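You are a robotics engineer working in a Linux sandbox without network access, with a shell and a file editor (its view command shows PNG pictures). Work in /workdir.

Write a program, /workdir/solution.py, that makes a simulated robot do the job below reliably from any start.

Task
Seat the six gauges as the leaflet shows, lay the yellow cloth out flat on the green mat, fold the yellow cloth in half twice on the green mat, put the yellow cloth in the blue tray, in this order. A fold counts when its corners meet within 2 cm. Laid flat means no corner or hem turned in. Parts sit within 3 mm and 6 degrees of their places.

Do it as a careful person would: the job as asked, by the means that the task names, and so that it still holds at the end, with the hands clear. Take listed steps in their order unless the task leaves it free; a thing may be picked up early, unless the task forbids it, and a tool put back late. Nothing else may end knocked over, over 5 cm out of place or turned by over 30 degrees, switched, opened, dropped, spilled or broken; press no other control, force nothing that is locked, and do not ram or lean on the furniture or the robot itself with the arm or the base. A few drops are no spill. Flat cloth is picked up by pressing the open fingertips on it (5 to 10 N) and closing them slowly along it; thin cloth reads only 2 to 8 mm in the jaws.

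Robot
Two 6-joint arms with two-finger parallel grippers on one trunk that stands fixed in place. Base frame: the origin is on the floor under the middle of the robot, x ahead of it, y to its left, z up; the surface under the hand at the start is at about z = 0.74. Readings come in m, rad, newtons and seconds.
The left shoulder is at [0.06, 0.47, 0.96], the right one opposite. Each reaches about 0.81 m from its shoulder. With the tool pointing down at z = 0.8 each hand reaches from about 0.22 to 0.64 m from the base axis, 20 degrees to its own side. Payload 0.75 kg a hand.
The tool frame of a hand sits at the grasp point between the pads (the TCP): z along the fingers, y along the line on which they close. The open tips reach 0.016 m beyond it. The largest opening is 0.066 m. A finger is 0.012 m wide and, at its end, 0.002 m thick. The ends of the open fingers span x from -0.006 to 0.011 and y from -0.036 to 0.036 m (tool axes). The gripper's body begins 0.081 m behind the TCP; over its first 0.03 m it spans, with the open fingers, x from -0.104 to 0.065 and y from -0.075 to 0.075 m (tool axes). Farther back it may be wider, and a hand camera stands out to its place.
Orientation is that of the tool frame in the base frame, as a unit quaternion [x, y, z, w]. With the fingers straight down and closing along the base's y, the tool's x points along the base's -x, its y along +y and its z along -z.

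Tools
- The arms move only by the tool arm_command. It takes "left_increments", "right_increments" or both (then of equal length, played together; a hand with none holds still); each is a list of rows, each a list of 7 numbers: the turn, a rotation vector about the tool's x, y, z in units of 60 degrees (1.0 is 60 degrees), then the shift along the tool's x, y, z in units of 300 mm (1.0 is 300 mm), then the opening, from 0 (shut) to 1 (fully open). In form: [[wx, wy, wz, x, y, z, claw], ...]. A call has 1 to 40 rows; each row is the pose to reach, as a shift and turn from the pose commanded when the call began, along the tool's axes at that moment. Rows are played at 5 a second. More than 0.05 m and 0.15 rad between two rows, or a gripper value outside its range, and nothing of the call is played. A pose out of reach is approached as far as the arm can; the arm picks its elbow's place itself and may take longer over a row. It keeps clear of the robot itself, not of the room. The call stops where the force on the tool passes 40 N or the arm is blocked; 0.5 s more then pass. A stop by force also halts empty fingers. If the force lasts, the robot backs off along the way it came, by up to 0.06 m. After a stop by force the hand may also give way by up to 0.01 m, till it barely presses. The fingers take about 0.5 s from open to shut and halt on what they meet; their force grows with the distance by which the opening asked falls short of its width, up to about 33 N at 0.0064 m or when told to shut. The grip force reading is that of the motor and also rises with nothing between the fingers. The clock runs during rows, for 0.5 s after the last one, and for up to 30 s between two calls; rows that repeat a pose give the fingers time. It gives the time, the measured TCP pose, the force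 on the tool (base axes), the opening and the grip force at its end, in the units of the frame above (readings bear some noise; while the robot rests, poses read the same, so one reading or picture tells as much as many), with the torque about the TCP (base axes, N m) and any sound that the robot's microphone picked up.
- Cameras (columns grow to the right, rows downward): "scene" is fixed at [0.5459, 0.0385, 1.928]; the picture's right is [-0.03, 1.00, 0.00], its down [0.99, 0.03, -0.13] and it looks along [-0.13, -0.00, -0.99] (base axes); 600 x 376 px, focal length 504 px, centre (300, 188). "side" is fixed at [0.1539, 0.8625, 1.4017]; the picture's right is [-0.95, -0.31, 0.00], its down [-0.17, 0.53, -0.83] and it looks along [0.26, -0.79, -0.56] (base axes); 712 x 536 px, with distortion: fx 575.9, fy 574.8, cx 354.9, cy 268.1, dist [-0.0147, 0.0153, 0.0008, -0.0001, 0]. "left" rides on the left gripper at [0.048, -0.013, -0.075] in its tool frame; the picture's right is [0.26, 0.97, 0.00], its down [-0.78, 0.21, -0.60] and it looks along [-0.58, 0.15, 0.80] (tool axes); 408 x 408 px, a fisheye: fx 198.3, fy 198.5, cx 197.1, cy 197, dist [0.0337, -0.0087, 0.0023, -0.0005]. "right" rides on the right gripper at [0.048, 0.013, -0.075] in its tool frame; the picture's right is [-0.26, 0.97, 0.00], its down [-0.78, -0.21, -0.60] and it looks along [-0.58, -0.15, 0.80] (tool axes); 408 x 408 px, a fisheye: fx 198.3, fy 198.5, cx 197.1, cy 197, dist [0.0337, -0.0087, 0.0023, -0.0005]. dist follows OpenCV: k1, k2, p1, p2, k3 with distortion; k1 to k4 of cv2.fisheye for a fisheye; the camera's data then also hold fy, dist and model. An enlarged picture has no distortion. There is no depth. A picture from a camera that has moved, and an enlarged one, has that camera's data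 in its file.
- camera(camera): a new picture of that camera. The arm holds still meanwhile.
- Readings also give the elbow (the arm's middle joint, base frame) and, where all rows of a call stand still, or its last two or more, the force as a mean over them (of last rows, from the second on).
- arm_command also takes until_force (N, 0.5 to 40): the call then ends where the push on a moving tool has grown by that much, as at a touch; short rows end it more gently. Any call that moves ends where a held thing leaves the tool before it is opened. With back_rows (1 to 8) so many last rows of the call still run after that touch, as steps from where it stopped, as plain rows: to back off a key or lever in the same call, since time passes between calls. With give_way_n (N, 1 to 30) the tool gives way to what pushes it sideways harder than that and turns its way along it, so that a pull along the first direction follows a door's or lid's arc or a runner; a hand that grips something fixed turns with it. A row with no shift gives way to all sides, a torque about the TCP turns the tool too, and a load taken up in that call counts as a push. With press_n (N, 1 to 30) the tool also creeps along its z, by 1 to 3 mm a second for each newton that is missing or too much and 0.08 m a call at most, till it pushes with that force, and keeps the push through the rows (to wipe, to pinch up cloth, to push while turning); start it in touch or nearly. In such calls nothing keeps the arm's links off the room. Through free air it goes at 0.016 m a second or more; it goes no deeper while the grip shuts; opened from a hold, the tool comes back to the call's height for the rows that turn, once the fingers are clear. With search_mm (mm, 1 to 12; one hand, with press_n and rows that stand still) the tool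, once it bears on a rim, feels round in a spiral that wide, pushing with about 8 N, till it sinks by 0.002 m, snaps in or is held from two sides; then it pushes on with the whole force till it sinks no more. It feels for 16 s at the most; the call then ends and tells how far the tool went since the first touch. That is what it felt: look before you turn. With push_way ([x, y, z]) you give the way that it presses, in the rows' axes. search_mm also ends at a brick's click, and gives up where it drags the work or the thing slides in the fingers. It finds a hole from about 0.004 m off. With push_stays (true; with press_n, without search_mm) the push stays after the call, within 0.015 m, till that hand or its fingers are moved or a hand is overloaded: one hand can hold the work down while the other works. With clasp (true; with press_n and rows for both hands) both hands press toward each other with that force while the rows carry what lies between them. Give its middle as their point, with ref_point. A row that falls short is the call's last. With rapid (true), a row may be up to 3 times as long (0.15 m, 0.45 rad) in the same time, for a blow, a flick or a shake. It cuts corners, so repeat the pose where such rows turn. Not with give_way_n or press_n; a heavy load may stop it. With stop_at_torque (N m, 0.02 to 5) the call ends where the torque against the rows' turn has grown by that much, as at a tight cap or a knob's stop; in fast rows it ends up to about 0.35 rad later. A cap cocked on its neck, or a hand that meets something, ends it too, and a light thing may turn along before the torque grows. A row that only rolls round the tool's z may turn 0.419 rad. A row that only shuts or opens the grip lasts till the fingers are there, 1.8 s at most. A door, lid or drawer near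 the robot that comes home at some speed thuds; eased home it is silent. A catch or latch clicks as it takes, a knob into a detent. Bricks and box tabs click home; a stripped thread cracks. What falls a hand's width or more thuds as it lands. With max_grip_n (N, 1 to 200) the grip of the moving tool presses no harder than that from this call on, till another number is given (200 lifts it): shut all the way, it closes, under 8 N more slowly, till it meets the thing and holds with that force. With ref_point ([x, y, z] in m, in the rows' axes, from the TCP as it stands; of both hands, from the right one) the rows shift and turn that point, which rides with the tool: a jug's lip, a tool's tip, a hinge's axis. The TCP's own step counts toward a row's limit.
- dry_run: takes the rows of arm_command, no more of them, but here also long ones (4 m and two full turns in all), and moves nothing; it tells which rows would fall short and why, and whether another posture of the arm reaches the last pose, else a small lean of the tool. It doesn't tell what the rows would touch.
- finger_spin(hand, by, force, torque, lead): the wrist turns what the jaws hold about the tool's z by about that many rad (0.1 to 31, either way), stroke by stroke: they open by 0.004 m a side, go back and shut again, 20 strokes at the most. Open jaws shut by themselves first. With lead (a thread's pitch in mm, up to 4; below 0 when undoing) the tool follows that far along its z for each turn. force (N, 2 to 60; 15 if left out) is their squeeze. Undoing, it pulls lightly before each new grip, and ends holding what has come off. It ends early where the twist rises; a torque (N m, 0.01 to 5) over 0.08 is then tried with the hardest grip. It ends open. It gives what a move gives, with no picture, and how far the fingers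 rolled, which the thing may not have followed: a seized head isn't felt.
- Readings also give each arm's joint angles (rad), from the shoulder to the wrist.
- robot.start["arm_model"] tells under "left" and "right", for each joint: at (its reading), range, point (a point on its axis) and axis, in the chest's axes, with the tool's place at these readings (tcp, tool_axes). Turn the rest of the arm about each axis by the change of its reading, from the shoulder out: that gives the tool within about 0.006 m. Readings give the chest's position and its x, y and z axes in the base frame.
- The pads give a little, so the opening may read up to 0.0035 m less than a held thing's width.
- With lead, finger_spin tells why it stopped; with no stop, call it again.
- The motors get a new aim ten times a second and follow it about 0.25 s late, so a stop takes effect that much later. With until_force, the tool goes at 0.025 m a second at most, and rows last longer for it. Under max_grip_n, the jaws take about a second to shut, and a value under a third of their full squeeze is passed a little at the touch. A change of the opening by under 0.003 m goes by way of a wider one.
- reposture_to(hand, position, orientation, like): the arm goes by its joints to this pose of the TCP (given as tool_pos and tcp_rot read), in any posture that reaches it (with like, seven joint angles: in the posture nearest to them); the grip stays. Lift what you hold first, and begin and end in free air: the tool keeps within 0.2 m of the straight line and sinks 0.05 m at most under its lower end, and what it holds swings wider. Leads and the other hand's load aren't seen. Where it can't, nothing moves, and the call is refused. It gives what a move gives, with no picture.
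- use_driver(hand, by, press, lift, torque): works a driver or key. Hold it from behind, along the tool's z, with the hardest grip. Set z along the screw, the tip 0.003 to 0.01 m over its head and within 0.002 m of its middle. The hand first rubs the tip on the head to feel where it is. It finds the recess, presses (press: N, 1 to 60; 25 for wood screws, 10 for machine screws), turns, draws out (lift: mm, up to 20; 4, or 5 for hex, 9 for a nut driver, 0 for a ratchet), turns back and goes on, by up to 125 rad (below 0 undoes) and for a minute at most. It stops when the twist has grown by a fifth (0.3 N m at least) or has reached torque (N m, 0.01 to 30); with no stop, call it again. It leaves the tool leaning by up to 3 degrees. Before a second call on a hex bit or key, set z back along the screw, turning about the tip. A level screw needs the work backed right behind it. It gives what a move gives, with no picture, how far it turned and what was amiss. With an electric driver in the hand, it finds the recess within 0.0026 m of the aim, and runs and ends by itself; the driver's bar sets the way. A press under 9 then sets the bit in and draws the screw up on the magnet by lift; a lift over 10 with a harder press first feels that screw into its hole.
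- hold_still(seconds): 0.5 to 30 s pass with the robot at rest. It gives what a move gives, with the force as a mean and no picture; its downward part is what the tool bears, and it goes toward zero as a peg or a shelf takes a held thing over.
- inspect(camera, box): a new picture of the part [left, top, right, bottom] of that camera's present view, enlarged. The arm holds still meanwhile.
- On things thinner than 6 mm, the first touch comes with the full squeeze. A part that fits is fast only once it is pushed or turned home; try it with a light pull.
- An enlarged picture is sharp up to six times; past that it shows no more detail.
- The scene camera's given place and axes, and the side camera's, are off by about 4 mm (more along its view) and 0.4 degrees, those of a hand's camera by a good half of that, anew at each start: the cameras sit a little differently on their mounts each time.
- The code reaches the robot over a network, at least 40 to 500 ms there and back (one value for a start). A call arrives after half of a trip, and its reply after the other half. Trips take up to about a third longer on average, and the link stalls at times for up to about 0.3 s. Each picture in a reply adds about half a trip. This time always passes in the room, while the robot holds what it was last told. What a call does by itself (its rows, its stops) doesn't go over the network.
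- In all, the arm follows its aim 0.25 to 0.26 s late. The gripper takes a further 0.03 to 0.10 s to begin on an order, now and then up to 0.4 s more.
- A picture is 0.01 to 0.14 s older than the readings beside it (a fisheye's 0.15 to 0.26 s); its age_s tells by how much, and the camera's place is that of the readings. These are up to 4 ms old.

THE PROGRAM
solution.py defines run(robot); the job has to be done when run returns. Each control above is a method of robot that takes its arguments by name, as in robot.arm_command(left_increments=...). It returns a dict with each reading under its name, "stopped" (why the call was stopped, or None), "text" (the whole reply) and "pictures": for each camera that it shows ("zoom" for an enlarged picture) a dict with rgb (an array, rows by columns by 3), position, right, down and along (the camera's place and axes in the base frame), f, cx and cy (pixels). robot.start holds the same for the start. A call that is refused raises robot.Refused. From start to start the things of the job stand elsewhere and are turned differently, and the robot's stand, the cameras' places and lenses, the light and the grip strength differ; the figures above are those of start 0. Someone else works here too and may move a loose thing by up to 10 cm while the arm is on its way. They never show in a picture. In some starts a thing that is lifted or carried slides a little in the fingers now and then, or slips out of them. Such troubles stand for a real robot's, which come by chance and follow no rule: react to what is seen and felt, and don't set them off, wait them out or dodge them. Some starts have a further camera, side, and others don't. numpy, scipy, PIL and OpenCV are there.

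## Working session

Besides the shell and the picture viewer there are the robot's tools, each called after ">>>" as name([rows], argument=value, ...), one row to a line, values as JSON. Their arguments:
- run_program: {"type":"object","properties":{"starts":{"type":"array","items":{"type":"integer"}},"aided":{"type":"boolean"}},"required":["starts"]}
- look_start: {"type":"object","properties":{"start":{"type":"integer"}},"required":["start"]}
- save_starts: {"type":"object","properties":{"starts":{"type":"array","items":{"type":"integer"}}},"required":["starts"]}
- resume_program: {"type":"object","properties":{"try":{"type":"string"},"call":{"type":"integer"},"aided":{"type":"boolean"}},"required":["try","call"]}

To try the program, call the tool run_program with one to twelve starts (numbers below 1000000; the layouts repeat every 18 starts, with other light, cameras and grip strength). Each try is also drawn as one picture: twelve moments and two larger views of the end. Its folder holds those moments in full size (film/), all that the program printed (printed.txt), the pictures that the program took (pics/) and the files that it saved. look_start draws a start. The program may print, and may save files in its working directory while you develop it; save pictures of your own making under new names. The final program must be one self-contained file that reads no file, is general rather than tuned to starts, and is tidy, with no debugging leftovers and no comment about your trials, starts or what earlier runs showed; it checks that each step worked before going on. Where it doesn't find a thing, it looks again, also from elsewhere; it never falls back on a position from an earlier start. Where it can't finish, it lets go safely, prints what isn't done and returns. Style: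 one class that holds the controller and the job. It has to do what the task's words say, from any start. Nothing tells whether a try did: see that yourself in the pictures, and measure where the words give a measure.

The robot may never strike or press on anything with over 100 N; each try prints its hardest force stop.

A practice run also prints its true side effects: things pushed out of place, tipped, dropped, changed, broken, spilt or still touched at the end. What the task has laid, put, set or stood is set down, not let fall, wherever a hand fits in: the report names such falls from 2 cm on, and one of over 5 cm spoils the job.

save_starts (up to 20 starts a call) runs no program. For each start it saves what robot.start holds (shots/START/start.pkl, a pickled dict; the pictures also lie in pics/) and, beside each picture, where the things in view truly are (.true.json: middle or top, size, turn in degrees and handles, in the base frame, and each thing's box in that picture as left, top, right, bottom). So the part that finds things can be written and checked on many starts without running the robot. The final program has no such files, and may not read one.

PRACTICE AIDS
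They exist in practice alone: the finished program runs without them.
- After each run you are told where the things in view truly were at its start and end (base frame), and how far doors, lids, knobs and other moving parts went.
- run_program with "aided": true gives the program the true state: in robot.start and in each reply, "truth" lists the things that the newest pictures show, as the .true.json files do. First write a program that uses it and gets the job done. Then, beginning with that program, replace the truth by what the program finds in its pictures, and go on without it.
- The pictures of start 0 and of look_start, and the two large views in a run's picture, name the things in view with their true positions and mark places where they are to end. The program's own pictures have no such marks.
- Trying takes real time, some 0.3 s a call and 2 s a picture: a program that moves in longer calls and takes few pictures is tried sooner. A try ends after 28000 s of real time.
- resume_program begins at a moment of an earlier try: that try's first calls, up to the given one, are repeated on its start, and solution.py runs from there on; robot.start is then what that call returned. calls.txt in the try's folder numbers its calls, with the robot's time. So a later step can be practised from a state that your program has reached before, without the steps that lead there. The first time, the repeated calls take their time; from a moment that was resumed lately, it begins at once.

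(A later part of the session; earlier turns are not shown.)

```bash
cd /workdir && cat src/p5_cloth.py
```

```text
#BEGIN CONSTANTS
CLOTH_SIDE = 0.30
PINCH_OPENING = 0.05
SCOOP_OPENING = 0.03
SCOOP_SLIDE = 0.028
HEM_HOLD = 0.268
HELD_CLOTH = 0.0009
HANG_Z = 1.07
WIDEST_HOLD = 0.262
DRAG_CURVE = ((0.04, 1, 0), (0.3, 0.88, 0.1), (0.55, 0.72, 0.25), (0.76, 0.48, 0.45), (0.9, 0.24, 0.65), (0.98, 0.08, 0.85), (1, 0, 1))
DRAW_IN_CURVE = ((0.04, 0.275), (0.3, 0.238), (0.55, 0.177), (0.75, 0.104), (0.9, 0.05), (1, 0.03), (1.005, 0.019), (1.01, 0.008))
TRAY_TOP = 0.77
TRAY_SIDE = 0.208
CORNER_WEIGHTS = [1.23, -0.45, -0.52, 0.09, -0.1, -0.94, -0.73, -0.28]
Hold = namedtuple("Hold", "middle yaw span axes")
#END CONSTANTS
    # ---------------------------------------------------------------- seeing the cloth

    def find_tray(self, picture):
        """Finds the blue tray, and lists all that stands around the mat as upright posts."""
        points = self.plane(self.mat + [-0.16, -0.62], (200, 220), TRAY_TOP, 0.002)
        red, yellow, light = self.tints(self.mosaic([picture], points))
        labels, count = ndimage.label(cv2.morphologyEx(((yellow < -0.25) & (red < -0.15)).astype(np.uint8), cv2.MORPH_OPEN, disc(1)))
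        boxes = [cv2.minAreaRect(points[labels == label][:, :2].astype(np.float32)) for label in range(1, count + 1)]
        boxes = [box for box in boxes if np.abs(np.array(box[1]) - TRAY_SIDE).max() < 0.025]
        if not boxes:
            raise Trouble("the blue tray is not in view")
        self.tray = np.array(boxes[0][0]), wrap(boxes[0][2], 90)
        rim = [self.tray[0] + TRAY_SIDE * (way(angle) / 2 + slide * way(angle + 90))
               for angle in self.tray[1] + np.arange(0, 360, 90) for slide in np.linspace(-0.5, 0.5, 20)]
        self.around = np.vstack([self.posts(), [(*point, 0.003, TRAY_TOP) for point in rim]])
        self.log("tray", *self.tray, boxes[0][1])  #dbg

    def cloth_mask(self, image, points):
        red, yellow, light = self.tints(image)
        sure = (yellow > 0.6) & (red > -0.08) & (red < 0.45) & (light > 3.3)
        likely = sure | (self.on_mat(points, 0.006) & (red > -0.1) & (yellow > 0.2))
        sure = largest_blob(cv2.morphologyEx(sure.astype(np.uint8), cv2.MORPH_OPEN, disc(2)))
        labels = ndimage.label(cv2.morphologyEx(likely.astype(np.uint8), cv2.MORPH_OPEN, disc(1)))[0]
        return ndimage.binary_fill_holes(np.isin(labels, labels[sure]) & (labels > 0))

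    def look_at_cloth(self):
        """The cloth from above, with both hands out of the way."""
        self.park(*HANDS)
        frame = self.take("scene")
        with contextlib.suppress(Trouble):
            self.find_tray(frame)
        points = self.plane(MAP_ORIGIN, np.array(MAP_SHAPE) // 3, MAT_Z, 3 * MAP_STEP)
        near = np.abs(points[..., :2] - self.mat - [-0.02, -0.15]) < [0.235, 0.5]
        mask = self.cloth_mask(self.mosaic([frame], points) * near.all(-1, keepdims=True), points)
        if mask.sum() * (3 * MAP_STEP) ** 2 < 0.004:
            raise Trouble("the yellow cloth is not in view")
        low, high = points[mask][:, :2].min(0) - 0.03, points[mask][:, :2].max(0) + 0.03
        points = self.plane(low, ((high - low) / MAP_STEP).astype(int), MAT_Z + 0.002)
        image = self.mosaic([frame] + self.take_tiles(low + 0.02, high - 0.02), points)
        cloth = {"image": image, "origin": low, "mask": self.cloth_mask(image, points)}
        cloth["outline"] = low + MAP_STEP * self.smooth_outline(cloth["mask"])
        cloth["middle"] = points[cloth["mask"]][:, :2].mean(0)
        cloth["area"] = cloth["mask"].sum() * MAP_STEP ** 2
        self.dump("cloth", cloth=cloth, truth=self.truth("yellow cloth"), mat=self.mat)  #dbg
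        return cloth

    @staticmethod
    def smooth_outline(mask):
        """A mask's outline in cells, anticlockwise and evenly spaced."""
        outline = ndimage.gaussian_filter1d(outline_of(mask), 1.0, axis=0, mode="wrap")
        if (outline[:, 0] * np.roll(outline[:, 1], -1) - outline[:, 1] * np.roll(outline[:, 0], -1)).sum() < 0:
            outline = outline[::-1]
        outline = np.vstack([outline, outline[:1]])
        run = np.r_[0, np.cumsum(length(np.diff(outline, axis=0)))]
        return np.stack([np.interp(np.arange(0, run[-1] - 0.5), run, column) for column in outline.T], 1)

    def find_tips(self, cloth):
        """The points of the cloth's outline, each with the odds that it is one of the cloth's own corners."""
        outline = self.smooth_outline(cloth["mask"])
        red, _, light = self.tints(cloth["image"], 1.0)
        inside = cv2.erode(cloth["mask"].astype(np.uint8), disc(6)) > 0
        stripes = np.clip(red - np.median(red[cloth["mask"]]) - 0.03, 0, 0.05) / 0.05
        creases = length(np.stack(np.gradient(blur(light, 1.0)), -1))

        def bend(reach):
            ahead, behind = np.roll(outline, -reach, 0) - outline, outline - np.roll(outline, reach, 0)
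            return np.degrees(np.arctan2(behind[:, 0] * ahead[:, 1] - behind[:, 1] * ahead[:, 0], (ahead * behind).sum(1)))

        bends = {reach: bend(reach) for reach in (5, 12, 25, 45)}
        peak = bends[5] + bends[12] + bends[25]
        cells = np.moveaxis(np.indices(inside.shape), 0, -1)
        tips = []
        for index in np.flatnonzero((peak == ndimage.maximum_filter1d(peak, 41, mode="wrap")) & (peak > 70)):
            tip = outline[index]
            sides = [outline[(index + sign * np.arange(4, 41)) % len(outline)] - tip for sign in (1, -1)]
            ways = [unit(side[20] - side[0]) for side in sides]
            inward = heading(ways[0]) + (heading(ways[1]) - heading(ways[0])) % 360 / 2
            along = (cells - tip) @ np.array([way(inward - 45), way(inward + 45)]).T
            cell = inside & (along.max(-1) < 58) & (along.min(-1) > -10)
            near = cell & (along.max(-1) < 40)
            crooked = sum(np.std(side @ [-straight[1], straight[0]]) for side, straight in zip(sides, ways))
            features = [min(bends[5][index], 75) / 30, abs(bends[12][index] - 88) / 30, max(0, 85 - bends[25][index]) / 30,
                        max(0, bends[25][index] - 95) / 30, np.log(crooked + 0.5),
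                        np.sqrt(stripes[cell].mean()) * 5 if cell.any() else 1,
                        np.log(creases[near].mean() * 100 + 0.3) if near.any() else 1, 1.0]
            tips.append({"at": cloth["origin"] + MAP_STEP * tip, "index": index, "inward": inward, "sharp": bends[25][index] > 60,
                         "features": features,  #dbg
                         "odds": 1 / (1 + np.exp(-np.dot(features, CORNER_WEIGHTS)))})
        return tips

    @staticmethod
    def corners_of(cloth, yaw):
        """Where the straight sides of an oblong cloth meet, seen along about this heading:
        near left, near right, far right, far left."""
        outline = cloth["outline"]
        yaw += wrap(cv2.minAreaRect((outline / MAP_STEP).astype(np.float32))[2] - yaw, 90)
        ends = [np.argmax(outline @ way(yaw + angle)) for angle in (45, 135, 225, 315, 45)]
        lines = []
        for first, last in zip(ends, ends[1:]):
            side = np.roll(outline, -first, 0)[:max(4, (last - first) % len(outline))]
            side = side[len(side) // 10:len(side) - len(side) // 10]
            dx, dy, x, y = cv2.fitLine(side.astype(np.float32), cv2.DIST_L1, 0, 1e-4, 1e-3).ravel()
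            lines.append(np.cross([x, y, 1], [x + dx, y + dy, 1]))
        corners = np.cross(lines, np.roll(lines, -1, 0))
        return corners[:, :2] / (corners[:, 2:] + 1e-9)

    def glance(self, hand, middle, reach=0.12):
        """The points around a middle at which a hand's camera shows cloth lying on the bench."""
        points = self.plane(np.asarray(middle)[:2] - reach, (int(2 * reach / MAP_STEP),) * 2, MAT_Z + 0.002)
        image = self.mosaic([self.locate(hand)], points)
        mask = self.cloth_mask(image, points)
        self.trace_mask("g" + hand[0], image, mask)  #dbg
        return points[mask][:, :2]

    # ---------------------------------------------------------------- handling the cloth

    def plan_pinch(self, hand, point, across):
        """The best way to pinch at a point, closing along about the heading across: cost and pose."""
        bearing, plans = self.bearing(hand, point), []
        for yaw in bearing + np.arange(-100, 101, 5):
            plans.append((abs(wrap(yaw + 90 - across, 180)) + 0.03 * abs(yaw - bearing), yaw))
        best = np.inf, None
        for cost, yaw in sorted(plans):
            for pitch in range(14, 45, 3):
                total = cost + 0.3 * pitch + max(0, pitch - 35)
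                if total >= best[0]:
                    break
                pose = self.tips_to(at(point, self.ground(point)), tool_axes(yaw, pitch), claw=PINCH_OPENING / MAX_OPENING)
                distance, bend = self.stretch(hand, pose["to"], pose["axes"])
                if (0.26 < distance < 0.565 and 0.4 < bend < 2
                        and self.clearance(pose["to"], pose["axes"], PINCH_OPENING, self.around) > 0.006):
                    best = total, pose
        return best

    def plan_scoop(self, hand, edge, inward):
        """The best way to slide one finger under the cloth's edge along a heading, which leaves no crease: cost and pose."""
        ahead, best = at(way(inward), 0), (np.inf, None)
        for tilt, yaw in itertools.product((30, 24, 36, 42), (inward - 90, inward + 90)):
            axes = turn(np.cross(ahead, UP) * np.radians(tilt)) @ tool_axes(yaw)
            half = axes[:, 1] * np.sign(axes[2, 1]) * SCOOP_OPENING / 2
            pose = self.tips_to(at(edge, self.ground(edge) + 0.001) - 0.008 * ahead + half, axes,
                                claw=SCOOP_OPENING / MAX_OPENING, slide=SCOOP_SLIDE * ahead, sweep=-0.8 * half)
            roll = abs(wrap(yaw - self.bearing(hand, edge)))
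            distance, bend = self.stretch(hand, pose["to"] + pose["slide"], axes)
            cost = abs(tilt - 30) / 2 + 0.03 * roll
            if (cost < best[0] and roll < 115 and 0.26 < distance < 0.565 and 0.4 < bend < 2
                    and self.clearance(pose["to"], axes, SCOOP_OPENING, self.around) > 0.006):
                best = cost, pose
        return best

    def press(self, force, **routes):
        """Moves hands through waypoints while their fingertips press down on the bench."""
        down = unit(sum(-UP @ self.goal[hand][1] for hand in routes))
        self.move(pace=0.01, rest=0, options={"press_n": force, "push_way": down.tolist()}, **routes)

    def touch_down(self, poses, force):
        """Brings the fingertips of one or both hands down on the bench from above."""
        self.move(**{hand: [dict(pose, to=at(pose["to"], 0.9)), {"by": UP * (pose["to"][2] - 0.865)}] for hand, pose in poses.items()})
        for hand in poses:
            self.locate(hand)
            self.trim(hand)
        self.move(pace=0.012, **{hand: {"to": pose["to"] + UP * 0.005} for hand, pose in poses.items()})
        self.press(force, **{hand: {"rows": 5} for hand in poses})

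    def lift_off(self, *hands, by=0.025):
        """Raises hands that have pressed on the bench, and takes up the height that the pressing has left them at."""
        with contextlib.suppress(Trouble):
            self.move(pace=0.012, **{hand: {"by": UP * by} for hand in hands})
        for hand in hands:
            self.aim[hand] = self.aim[hand][0] + UP * (self.pose(hand)[0] - self.goal[hand][0]), self.aim[hand][1]

    def pinch(self, poses):
        """Takes the cloth with one or both hands, each by a pinch or a scoop, and lifts it a little."""
        scoops = sum("slide" in pose for pose in poses.values())
        self.touch_down(poses, 3 if scoops == len(poses) else 6.5)
        self.trace_tips("pre", poses)  #dbg
        with contextlib.suppress(Trouble):
            if scoops:
                self.move(rest=2, **{hand: {"by": pose.get("slide", 0.0), "rows": 5} for hand, pose in poses.items()})
                self.trace_tips("slid", poses)  #dbg
            self.move(rest=0, **{hand: {"claw": 0, "by": pose.get("sweep", 0.0), "rows": 6} for hand, pose in poses.items()})
        self.claw.update({hand: 0 for hand in poses})
        with contextlib.suppress(Trouble):
            self.move(rest=0, **{hand: {"claw": 0} for hand in poses})
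        self.lift_off(*poses)
        self.log("PINCH", *[f"{self.opening(h) * 1e3:.1f}mm{'s' * ('slide' in poses[h])}" for h in poses])  #dbg
        self.trace_tips("pin", poses)  #dbg
        self.check_hold(*poses)

    def check_hold(self, *hands):
        for hand in hands:
            if self.opening(hand) < HELD_CLOTH:
                raise Trouble(f"the {hand} hand does not hold the cloth")

    def within_reach(self, hand, point, axes):
        """A waypoint for the fingertips with these axes, leant outward or inward only as far as reach demands."""
        across = at(way(self.bearing(hand, point) - 90), 0)
        for lean in sorted(range(-30, 91), key=abs):
            pose = self.tips_to(point, turn(across * np.radians(lean)) @ axes)
            distance, bend = self.stretch(hand, pose["to"], pose["axes"])
            if distance < 0.565 and 0.38 < bend < 2.0:
                if point[2] > 0.86 or (self.clearance(pose["to"], pose["axes"], 0.03, self.around) > 0.005 and (
                        pose["to"] + self.gripper_shape(0.0) @ pose["axes"].T)[:, 2].min() > min(0.755, point[2] - 0.01)):
                    return pose
                break
        raise Trouble(f"the {hand} hand cannot reach {np.round(point, 2)}")

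    @staticmethod
    def hold_of(poses, splay=14, tilt=0):
        """How two hands will hold the cloth after these pinches: wrists splayed apart, fingers tilted outward."""
        left, right = (pose["to"] + pose.get("slide", 0.0) + pose.get("sweep", 0.0) + pose["axes"] @ TIPS for pose in map(poses.get, HANDS))
        yaw = wrap(heading(left - right) - 90)
        rolls = {hand: np.clip(wrap(heading(poses[hand]["axes"][:, 1]) - 90 - yaw + 45 * SIDE[hand]), -85, 85) - 45 * SIDE[hand]
                 for hand in HANDS}
        axes = {hand: turn([0, -np.radians(tilt), 0]) @ turn([-np.radians(splay) * SIDE[hand], 0, 0]) @ tool_axes(rolls[hand])
                for hand in HANDS}
        return Hold((left + right)[:2] / 2, yaw, length((left - right)[:2]) - 0.002, axes)

    def abreast(self, hold, path):
        """Routes for both hands with the cloth between them; a path lists their middle, height and heading."""
        routes = {hand: [self.within_reach(hand, at(middle + way(yaw + 90) * SIDE[hand] * hold.span / 2, z),
                                           turn(UP * np.radians(yaw)) @ hold.axes[hand]) for middle, z, yaw in path]
                  for hand in HANDS}
        if min(self.hand_gap([(pose["to"], pose["axes"]) for pose in pair]) for pair in zip(*routes.values())) < 0.022:
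            raise Trouble("the hands would come too close")
        return routes

    @staticmethod
    def hang_path(hold, middle, yaw, z):
        """A path that peels the held cloth off the bench and turns it as it comes free."""
        return [(hold.middle + part * (middle - hold.middle), height, hold.yaw + turned * (yaw - hold.yaw))
                for part, height, turned in ((0.05, 0.87, 0.1), (0.2, 0.97, 0.35), (0.55, z, 0.75), (1, z, 1))]

    @staticmethod
    def drag_path(start, end, yaw, drop, low):
        """A path that lays cloth hanging down by drop so that its lowest hem always trails."""
        travel = length(end - start)
        return [(start + unit(end - start) * (ahead * drop + dragged * (travel - drop)), max(low, MAT_Z + height * drop), yaw)
                for ahead, height, dragged in DRAG_CURVE]

    @staticmethod
    def first_feasible(plan, choices):
        """The plan for the first of these choices with which it is within reach."""
        for choice in choices:
            with contextlib.suppress(Trouble):
                return plan(choice)
        raise Trouble("the cloth cannot be laid within reach")

    def let_go(self, *hands):
        """Opens the hands and draws them off; shutting them then tells whether cloth has come along."""
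        for claw in (0.5, 1.0, 1.0):
            axes = {hand: self.goal[hand][1] for hand in hands}
            self.move(rest=2, **{hand: {"claw": claw, "by": axes[hand][:, 1] * axes[hand][2, 1] * claw * 0.045, "rows": 3} for hand in hands})
            self.move(pace=0.014, rest=0, **{hand: [{"by": -0.017 * axes[hand][:, 2]}, {"by": UP * 0.055}, {"claw": 0}] for hand in hands})
            hands = [hand for hand in hands if self.opening(hand) > HELD_CLOTH]
            if not hands:
                return
            self.log("HOOKED", hands)  #dbg
            self.move(pace=0.02, **{hand: {"by": -UP * 0.06} for hand in hands})

    def trail(self, hand):
        """Lets the cloth hang from one hand, then draws it out across the mat toward that hand's side."""
        side, route, now = SIDE[hand], [], self.tips(hand)
        roll = np.clip(wrap(heading(self.goal[hand][1][:, 1]) - 90 - self.bearing(hand, now)), -70, 70)
        path = [at(now, max(now[2], 0.95)), at(now, 1.17)] + [
            at(self.mat + [-0.06, y * side], z) for y, z in ((-0.14, 1.17), (-0.13, 1.08), (-0.03, 0.94), (0.08, 0.81), (0.15 - 0.02 * side, 0.765))]
        for point in path:
            bearing = self.bearing(hand, point)
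            route.append(self.first_feasible(lambda back: self.within_reach(hand, point - at(back * way(bearing), 0), tool_axes(bearing + roll)),
                                             np.arange(0, 0.3, 0.01)))
        self.move(rest=3, **{hand: route[:3]})
        self.move(pace=0.03, **{hand: route[3:]})
        self.let_go(hand)

    def recover_cloth(self):
        """After trouble, lays whatever the hands still hold on the bench, and frees them."""
        holding = [hand for hand in HANDS if self.claw[hand] == 0 and self.opening(hand) > HELD_CLOTH]
        if not holding or max(self.tips(hand)[2] for hand in holding) < 0.8:
            self.let_go(*[hand for hand in HANDS if self.tips(hand)[2] < 0.8] or HANDS)
            return
        other = HANDS[holding[-1] == "left"]
        self.move(**{other: {"claw": 1.0}})
        self.move(**{other: {"by": at(-0.05 * way(self.bearing(other, self.tips(other))), 0.04)}})
        self.park(other)
        self.trail(holding[-1])

    # ---------------------------------------------------------------- laying the cloth flat

    def find_grips(self, cloth):
        """Places to take hold of. The fingers close along the cloth's outline, and keep far enough
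        from its points to leave no kink in a corner."""
        outline, grips = cloth["outline"], []
        spots = [(tip, side * 38) for tip in cloth["tips"] for side in (1, -1)]
        spots += [({"at": outline[index], "index": index, "sharp": False, "odds": 0.0}, 0) for index in range(0, len(outline) - 10, 25)
                  if all(abs(wrap(index - tip["index"], len(outline))) > 50 for tip in cloth["tips"])]
        for spot, slide in spots:
            behind, middle, ahead = outline[(spot["index"] + slide + np.array([-25, 0, 25])) % len(outline)]
            along = heading(ahead - behind)
            point = middle + 0.012 * way(along + 90)
            fingers = (point + np.outer([-0.5, 0.5], PINCH_OPENING * way(along)) - cloth["origin"]) / MAP_STEP
            off = 2 - ndimage.map_coordinates(cloth["mask"].astype(float), fingers.T, order=0).sum()
            kinks = sum(tip["odds"] for tip in cloth["tips"] if length(tip["at"] - point) < 0.03)
            tried = sum(length(point - place) < 0.02 for place in self.tried)
            grips.append(dict(spot, point=point, along=along, worth=spot["odds"] + 0.2 * spot["sharp"] - 0.3 * off - kinks - 0.5 * tried))
        return grips

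    def plan_grip(self, hand, grip):
        return self.plan_pinch(hand, grip["point"], grip["along"])

    def lane(self, x):
        """A point on the line along which the cloth is laid, this far beyond the mat's middle."""
        return np.array([self.mat[0] + x, np.clip(0, self.mat[1] - 0.03, self.mat[1])])

    def plan_spread(self, hold, span):
        """Paths to hang the cloth from both hands and to lay it on the mat, moving outward."""
        def plan(far):
            start = self.lane(max(-0.2, far - 0.31))
            paths = self.hang_path(hold, start, 0, HANG_Z), self.drag_path(start, self.lane(far), 0, 0.265, 0.752)
            self.abreast(hold._replace(span=span), paths[0][-1:] + paths[1])
            self.abreast(hold, paths[0])
            return paths

        return self.first_feasible(plan, np.arange(0.14, 0.05, -0.015))

    def choose_pair(self, cloth, grips):
        """The best two grips for opening the cloth further with both hands: their pinches, or None."""
        pairs = []
        for left, right in itertools.permutations(grips, 2):
            span, yaw = length(left["point"] - right["point"]), wrap(heading(left["point"] - right["point"]) - 90)
            if 0.13 < span < 0.31 and abs(yaw) < 100 and max(left["odds"], right["odds"]) > 0:
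                detour = abs(wrap(left["index"] - right["index"], len(cloth["outline"]))) * MAP_STEP / (length(left["at"] - right["at"]) + 1e-3) - 1
                worth = left["worth"] + right["worth"] + max(left["odds"], right["odds"]) / 2 + 2 * min(1.0, span / WIDEST_HOLD)
                pairs.append((worth - min(1.5, 8 * detour) - abs(yaw) / 300 - left["at"][0] - right["at"][0], left, right))
        best = -np.inf, None, None
        for worth, left, right in sorted(pairs, key=lambda pair: -pair[0])[:60]:
            if worth < best[0]:
                break
            (cost, pose), (other_cost, other) = self.plan_grip("left", left), self.plan_grip("right", right)
            worth -= (cost + other_cost) / 150
            if worth > best[0] and self.hand_gap([(one["to"], one["axes"]) for one in (pose, other)]) > 0.025:
                with contextlib.suppress(Trouble):
                    self.plan_spread(self.hold_of({"left": pose, "right": other}), WIDEST_HOLD)
                    best = worth, {"left": pose, "right": other}, (left, right)
        return best[1:]

    def tauten(self, hold, place):
        """Parts the hands until the cloth between them is about taut. Returns the new hold."""
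        def span():
            left, right = (place + axes @ TIPS for place, axes in map(self.pose, HANDS))
            return length(left - right)

        spans = [span()]
        while hold.span < WIDEST_HOLD - 0.005:
            hold = hold._replace(span=min(WIDEST_HOLD, hold.span + 0.011))
            self.move(**self.abreast(hold, [place]))
            spans.append(span())
            if len(spans) > 2 and spans[-1] - spans[-2] < 0.006 and hold.span - spans[-1] > 0.01:
                self.log("TAUT", hold.span, np.array(spans[-4:]))  #dbg
                return hold._replace(span=spans[-1] - 0.004)
        self.log("WIDE", hold.span, np.array(spans[-4:]))  #dbg
        return hold

    def spread(self, poses):
        """Hangs the cloth from two pinches and lays it outward, which leaves its free hem nearest to the robot."""
        hold = self.hold_of(poses)
        hang, lay = self.plan_spread(hold, max(hold.span, WIDEST_HOLD))
        self.log("SPREAD span", hold.span, "yaw", hold.yaw, "to", lay[-1][0][0] - self.mat[0])  #dbg
        self.pinch(poses)
        self.move(pace=0.03, rest=4, **self.abreast(hold, hang))
        self.check_hold(*HANDS)
        hold = self.tauten(hold, hang[-1])
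        self.check_hold(*HANDS)
        self.move(pace=0.022, **self.abreast(hold, lay))
        self.let_go(*HANDS)

    def free_hem(self, cloth):
        """The left and right corner of a whole, straight hem that faces the robot, or None."""
        outline, hems = cloth["outline"], []
        for left, right in itertools.permutations([tip for tip in cloth["tips"] if tip["odds"] > 0.25], 2):
            span, yaw = length(left["at"] - right["at"]), wrap(heading(left["at"] - right["at"]) - 90)
            run = (right["index"] - left["index"]) % len(outline) * MAP_STEP
            skew = max(abs(wrap(left["inward"] - yaw + 45)), abs(wrap(right["inward"] - yaw - 45)))
            if 0.27 < span < 0.315 and run < 0.32 and abs(yaw) < 45 and skew < 25:
                hems.append((left["odds"] + right["odds"], left["at"], right["at"]))
        self.log("HEMS", *[(round(h[0], 2), round(length(h[1] - h[2]), 3)) for h in hems])  #dbg
        return max(hems, key=lambda hem: hem[0])[1:] if hems else None

    def plan_draw_in(self, corners):
        """Pinches at both corners of a hem, and routes to hang the cloth from them and to lay it toward the robot.
        The hem stays a little slack and the fingers point along the trailing cloth, or it would be creased."""
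        yaw = wrap(heading(corners[0] - corners[1]) - 90)
        poses = {hand: self.plan_scoop(hand, corner - 0.014 * SIDE[hand] * way(yaw + 90), yaw)[1]
                 for hand, corner in zip(HANDS, corners)}
        if not all(poses.values()):
            raise Trouble("the cloth's corners are out of reach")
        hold = self.hold_of(poses, 0, 40)._replace(span=HEM_HOLD)

        def plan(far):
            start, end = self.lane(far), self.lane(max(-0.155, far - 0.305, 0.336 - self.mat[0]))
            lay = [(start + gone * (end - start), MAT_Z + height, 0) for gone, height in DRAW_IN_CURVE]
            return poses, self.abreast(hold, self.hang_path(hold, start, 0, HANG_Z)), self.abreast(hold, lay)

        return self.first_feasible(plan, np.arange(0.17, 0.08, -0.015))

    def draw_in(self, poses, hang, lay):
        self.log("DRAW IN")  #dbg
        self.pinch(poses)
        self.move(pace=0.03, rest=4, **hang)
        self.check_hold(*HANDS)
        self.move(pace=0.02, **lay)
        self.let_go(*HANDS)

    def fetch(self, grips):
        """Draws the cloth out across the mat with one hand."""
        plans = [(*self.plan_grip(hand, grip), hand, grip) for grip in grips for hand in HANDS
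                 if abs(grip["point"][1] - 0.47 * SIDE[hand]) < 0.65]
        plans = [plan for plan in plans if plan[1]]
        if not plans:
            raise Trouble("the yellow cloth is out of reach")
        _, pose, hand, grip = min(plans, key=lambda plan: plan[0] / 150 - plan[3]["worth"])
        self.log("FETCH", hand, grip["odds"])  #dbg
        self.tried.append(grip["point"])
        self.pinch({hand: pose})
        self.trail(hand)

    def measure(self, cloth, yaw):
        """An oblong cloth's corners, its sides (near, right, far, left), and how far its outline falls short
        of each corner."""
        corners = self.corners_of(cloth, yaw)
        short = length(cloth["outline"][:, None] - corners).min(0)
        return corners, length(np.roll(corners, -1, 0) - corners), short

    def lies_flat(self, cloth):
        """Whether the cloth lies on the mat at its full size, with no corner or hem turned in."""
        corners, sides, short = self.measure(cloth, 0)
        self.log("FLAT?", cloth["area"] / 0.09, sides * 1e3, short * 1e3)  #dbg
        return (cloth["area"] > 0.945 * CLOTH_SIDE ** 2 and np.abs(sides - CLOTH_SIDE).max() < 0.016 and short.max() < 0.012
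                and self.on_mat(corners, -0.003).all() and abs(wrap(heading(corners[0] - corners[1]) - 90)) < 20)

    def open_further(self, cloth):
        """One move that opens the cloth: by a free hem if there is one, else by two grips, else by one."""
        corners = self.free_hem(cloth)
        if corners and self.draws % 3 < 2:
            self.draws += 1
            self.draw_in(*self.plan_draw_in(corners))
            return
        self.draws += -self.draws % 3
        grips = self.find_grips(cloth)
        poses, pair = self.choose_pair(cloth, grips)
        if poses:
            self.log("PAIR", *[grip["odds"] for grip in pair]); self.trace_pair(pair)  #dbg
            self.tried += [grip["point"] for grip in pair]
            self.spread(poses)
        else:
            self.fetch(grips)
        self.tried.clear()

    def lay_flat(self):
        """Opens the cloth move by move until it lies flat. Returns the view of it."""
        for _ in range(self.most_moves):
            try:
                cloth = self.look_at_cloth()
                self.trace_cloth(f"n{self.robot._n}", cloth)  #dbg
                if self.lies_flat(cloth):
                    return cloth
                self.open_further(dict(cloth, tips=self.find_tips(cloth)))
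            except Trouble as trouble:
                print("Trying again:", trouble)
                self.log("TROUBLE", trouble)  #dbg
                self.recover_cloth()
        raise Trouble("the cloth could not be laid flat")
```

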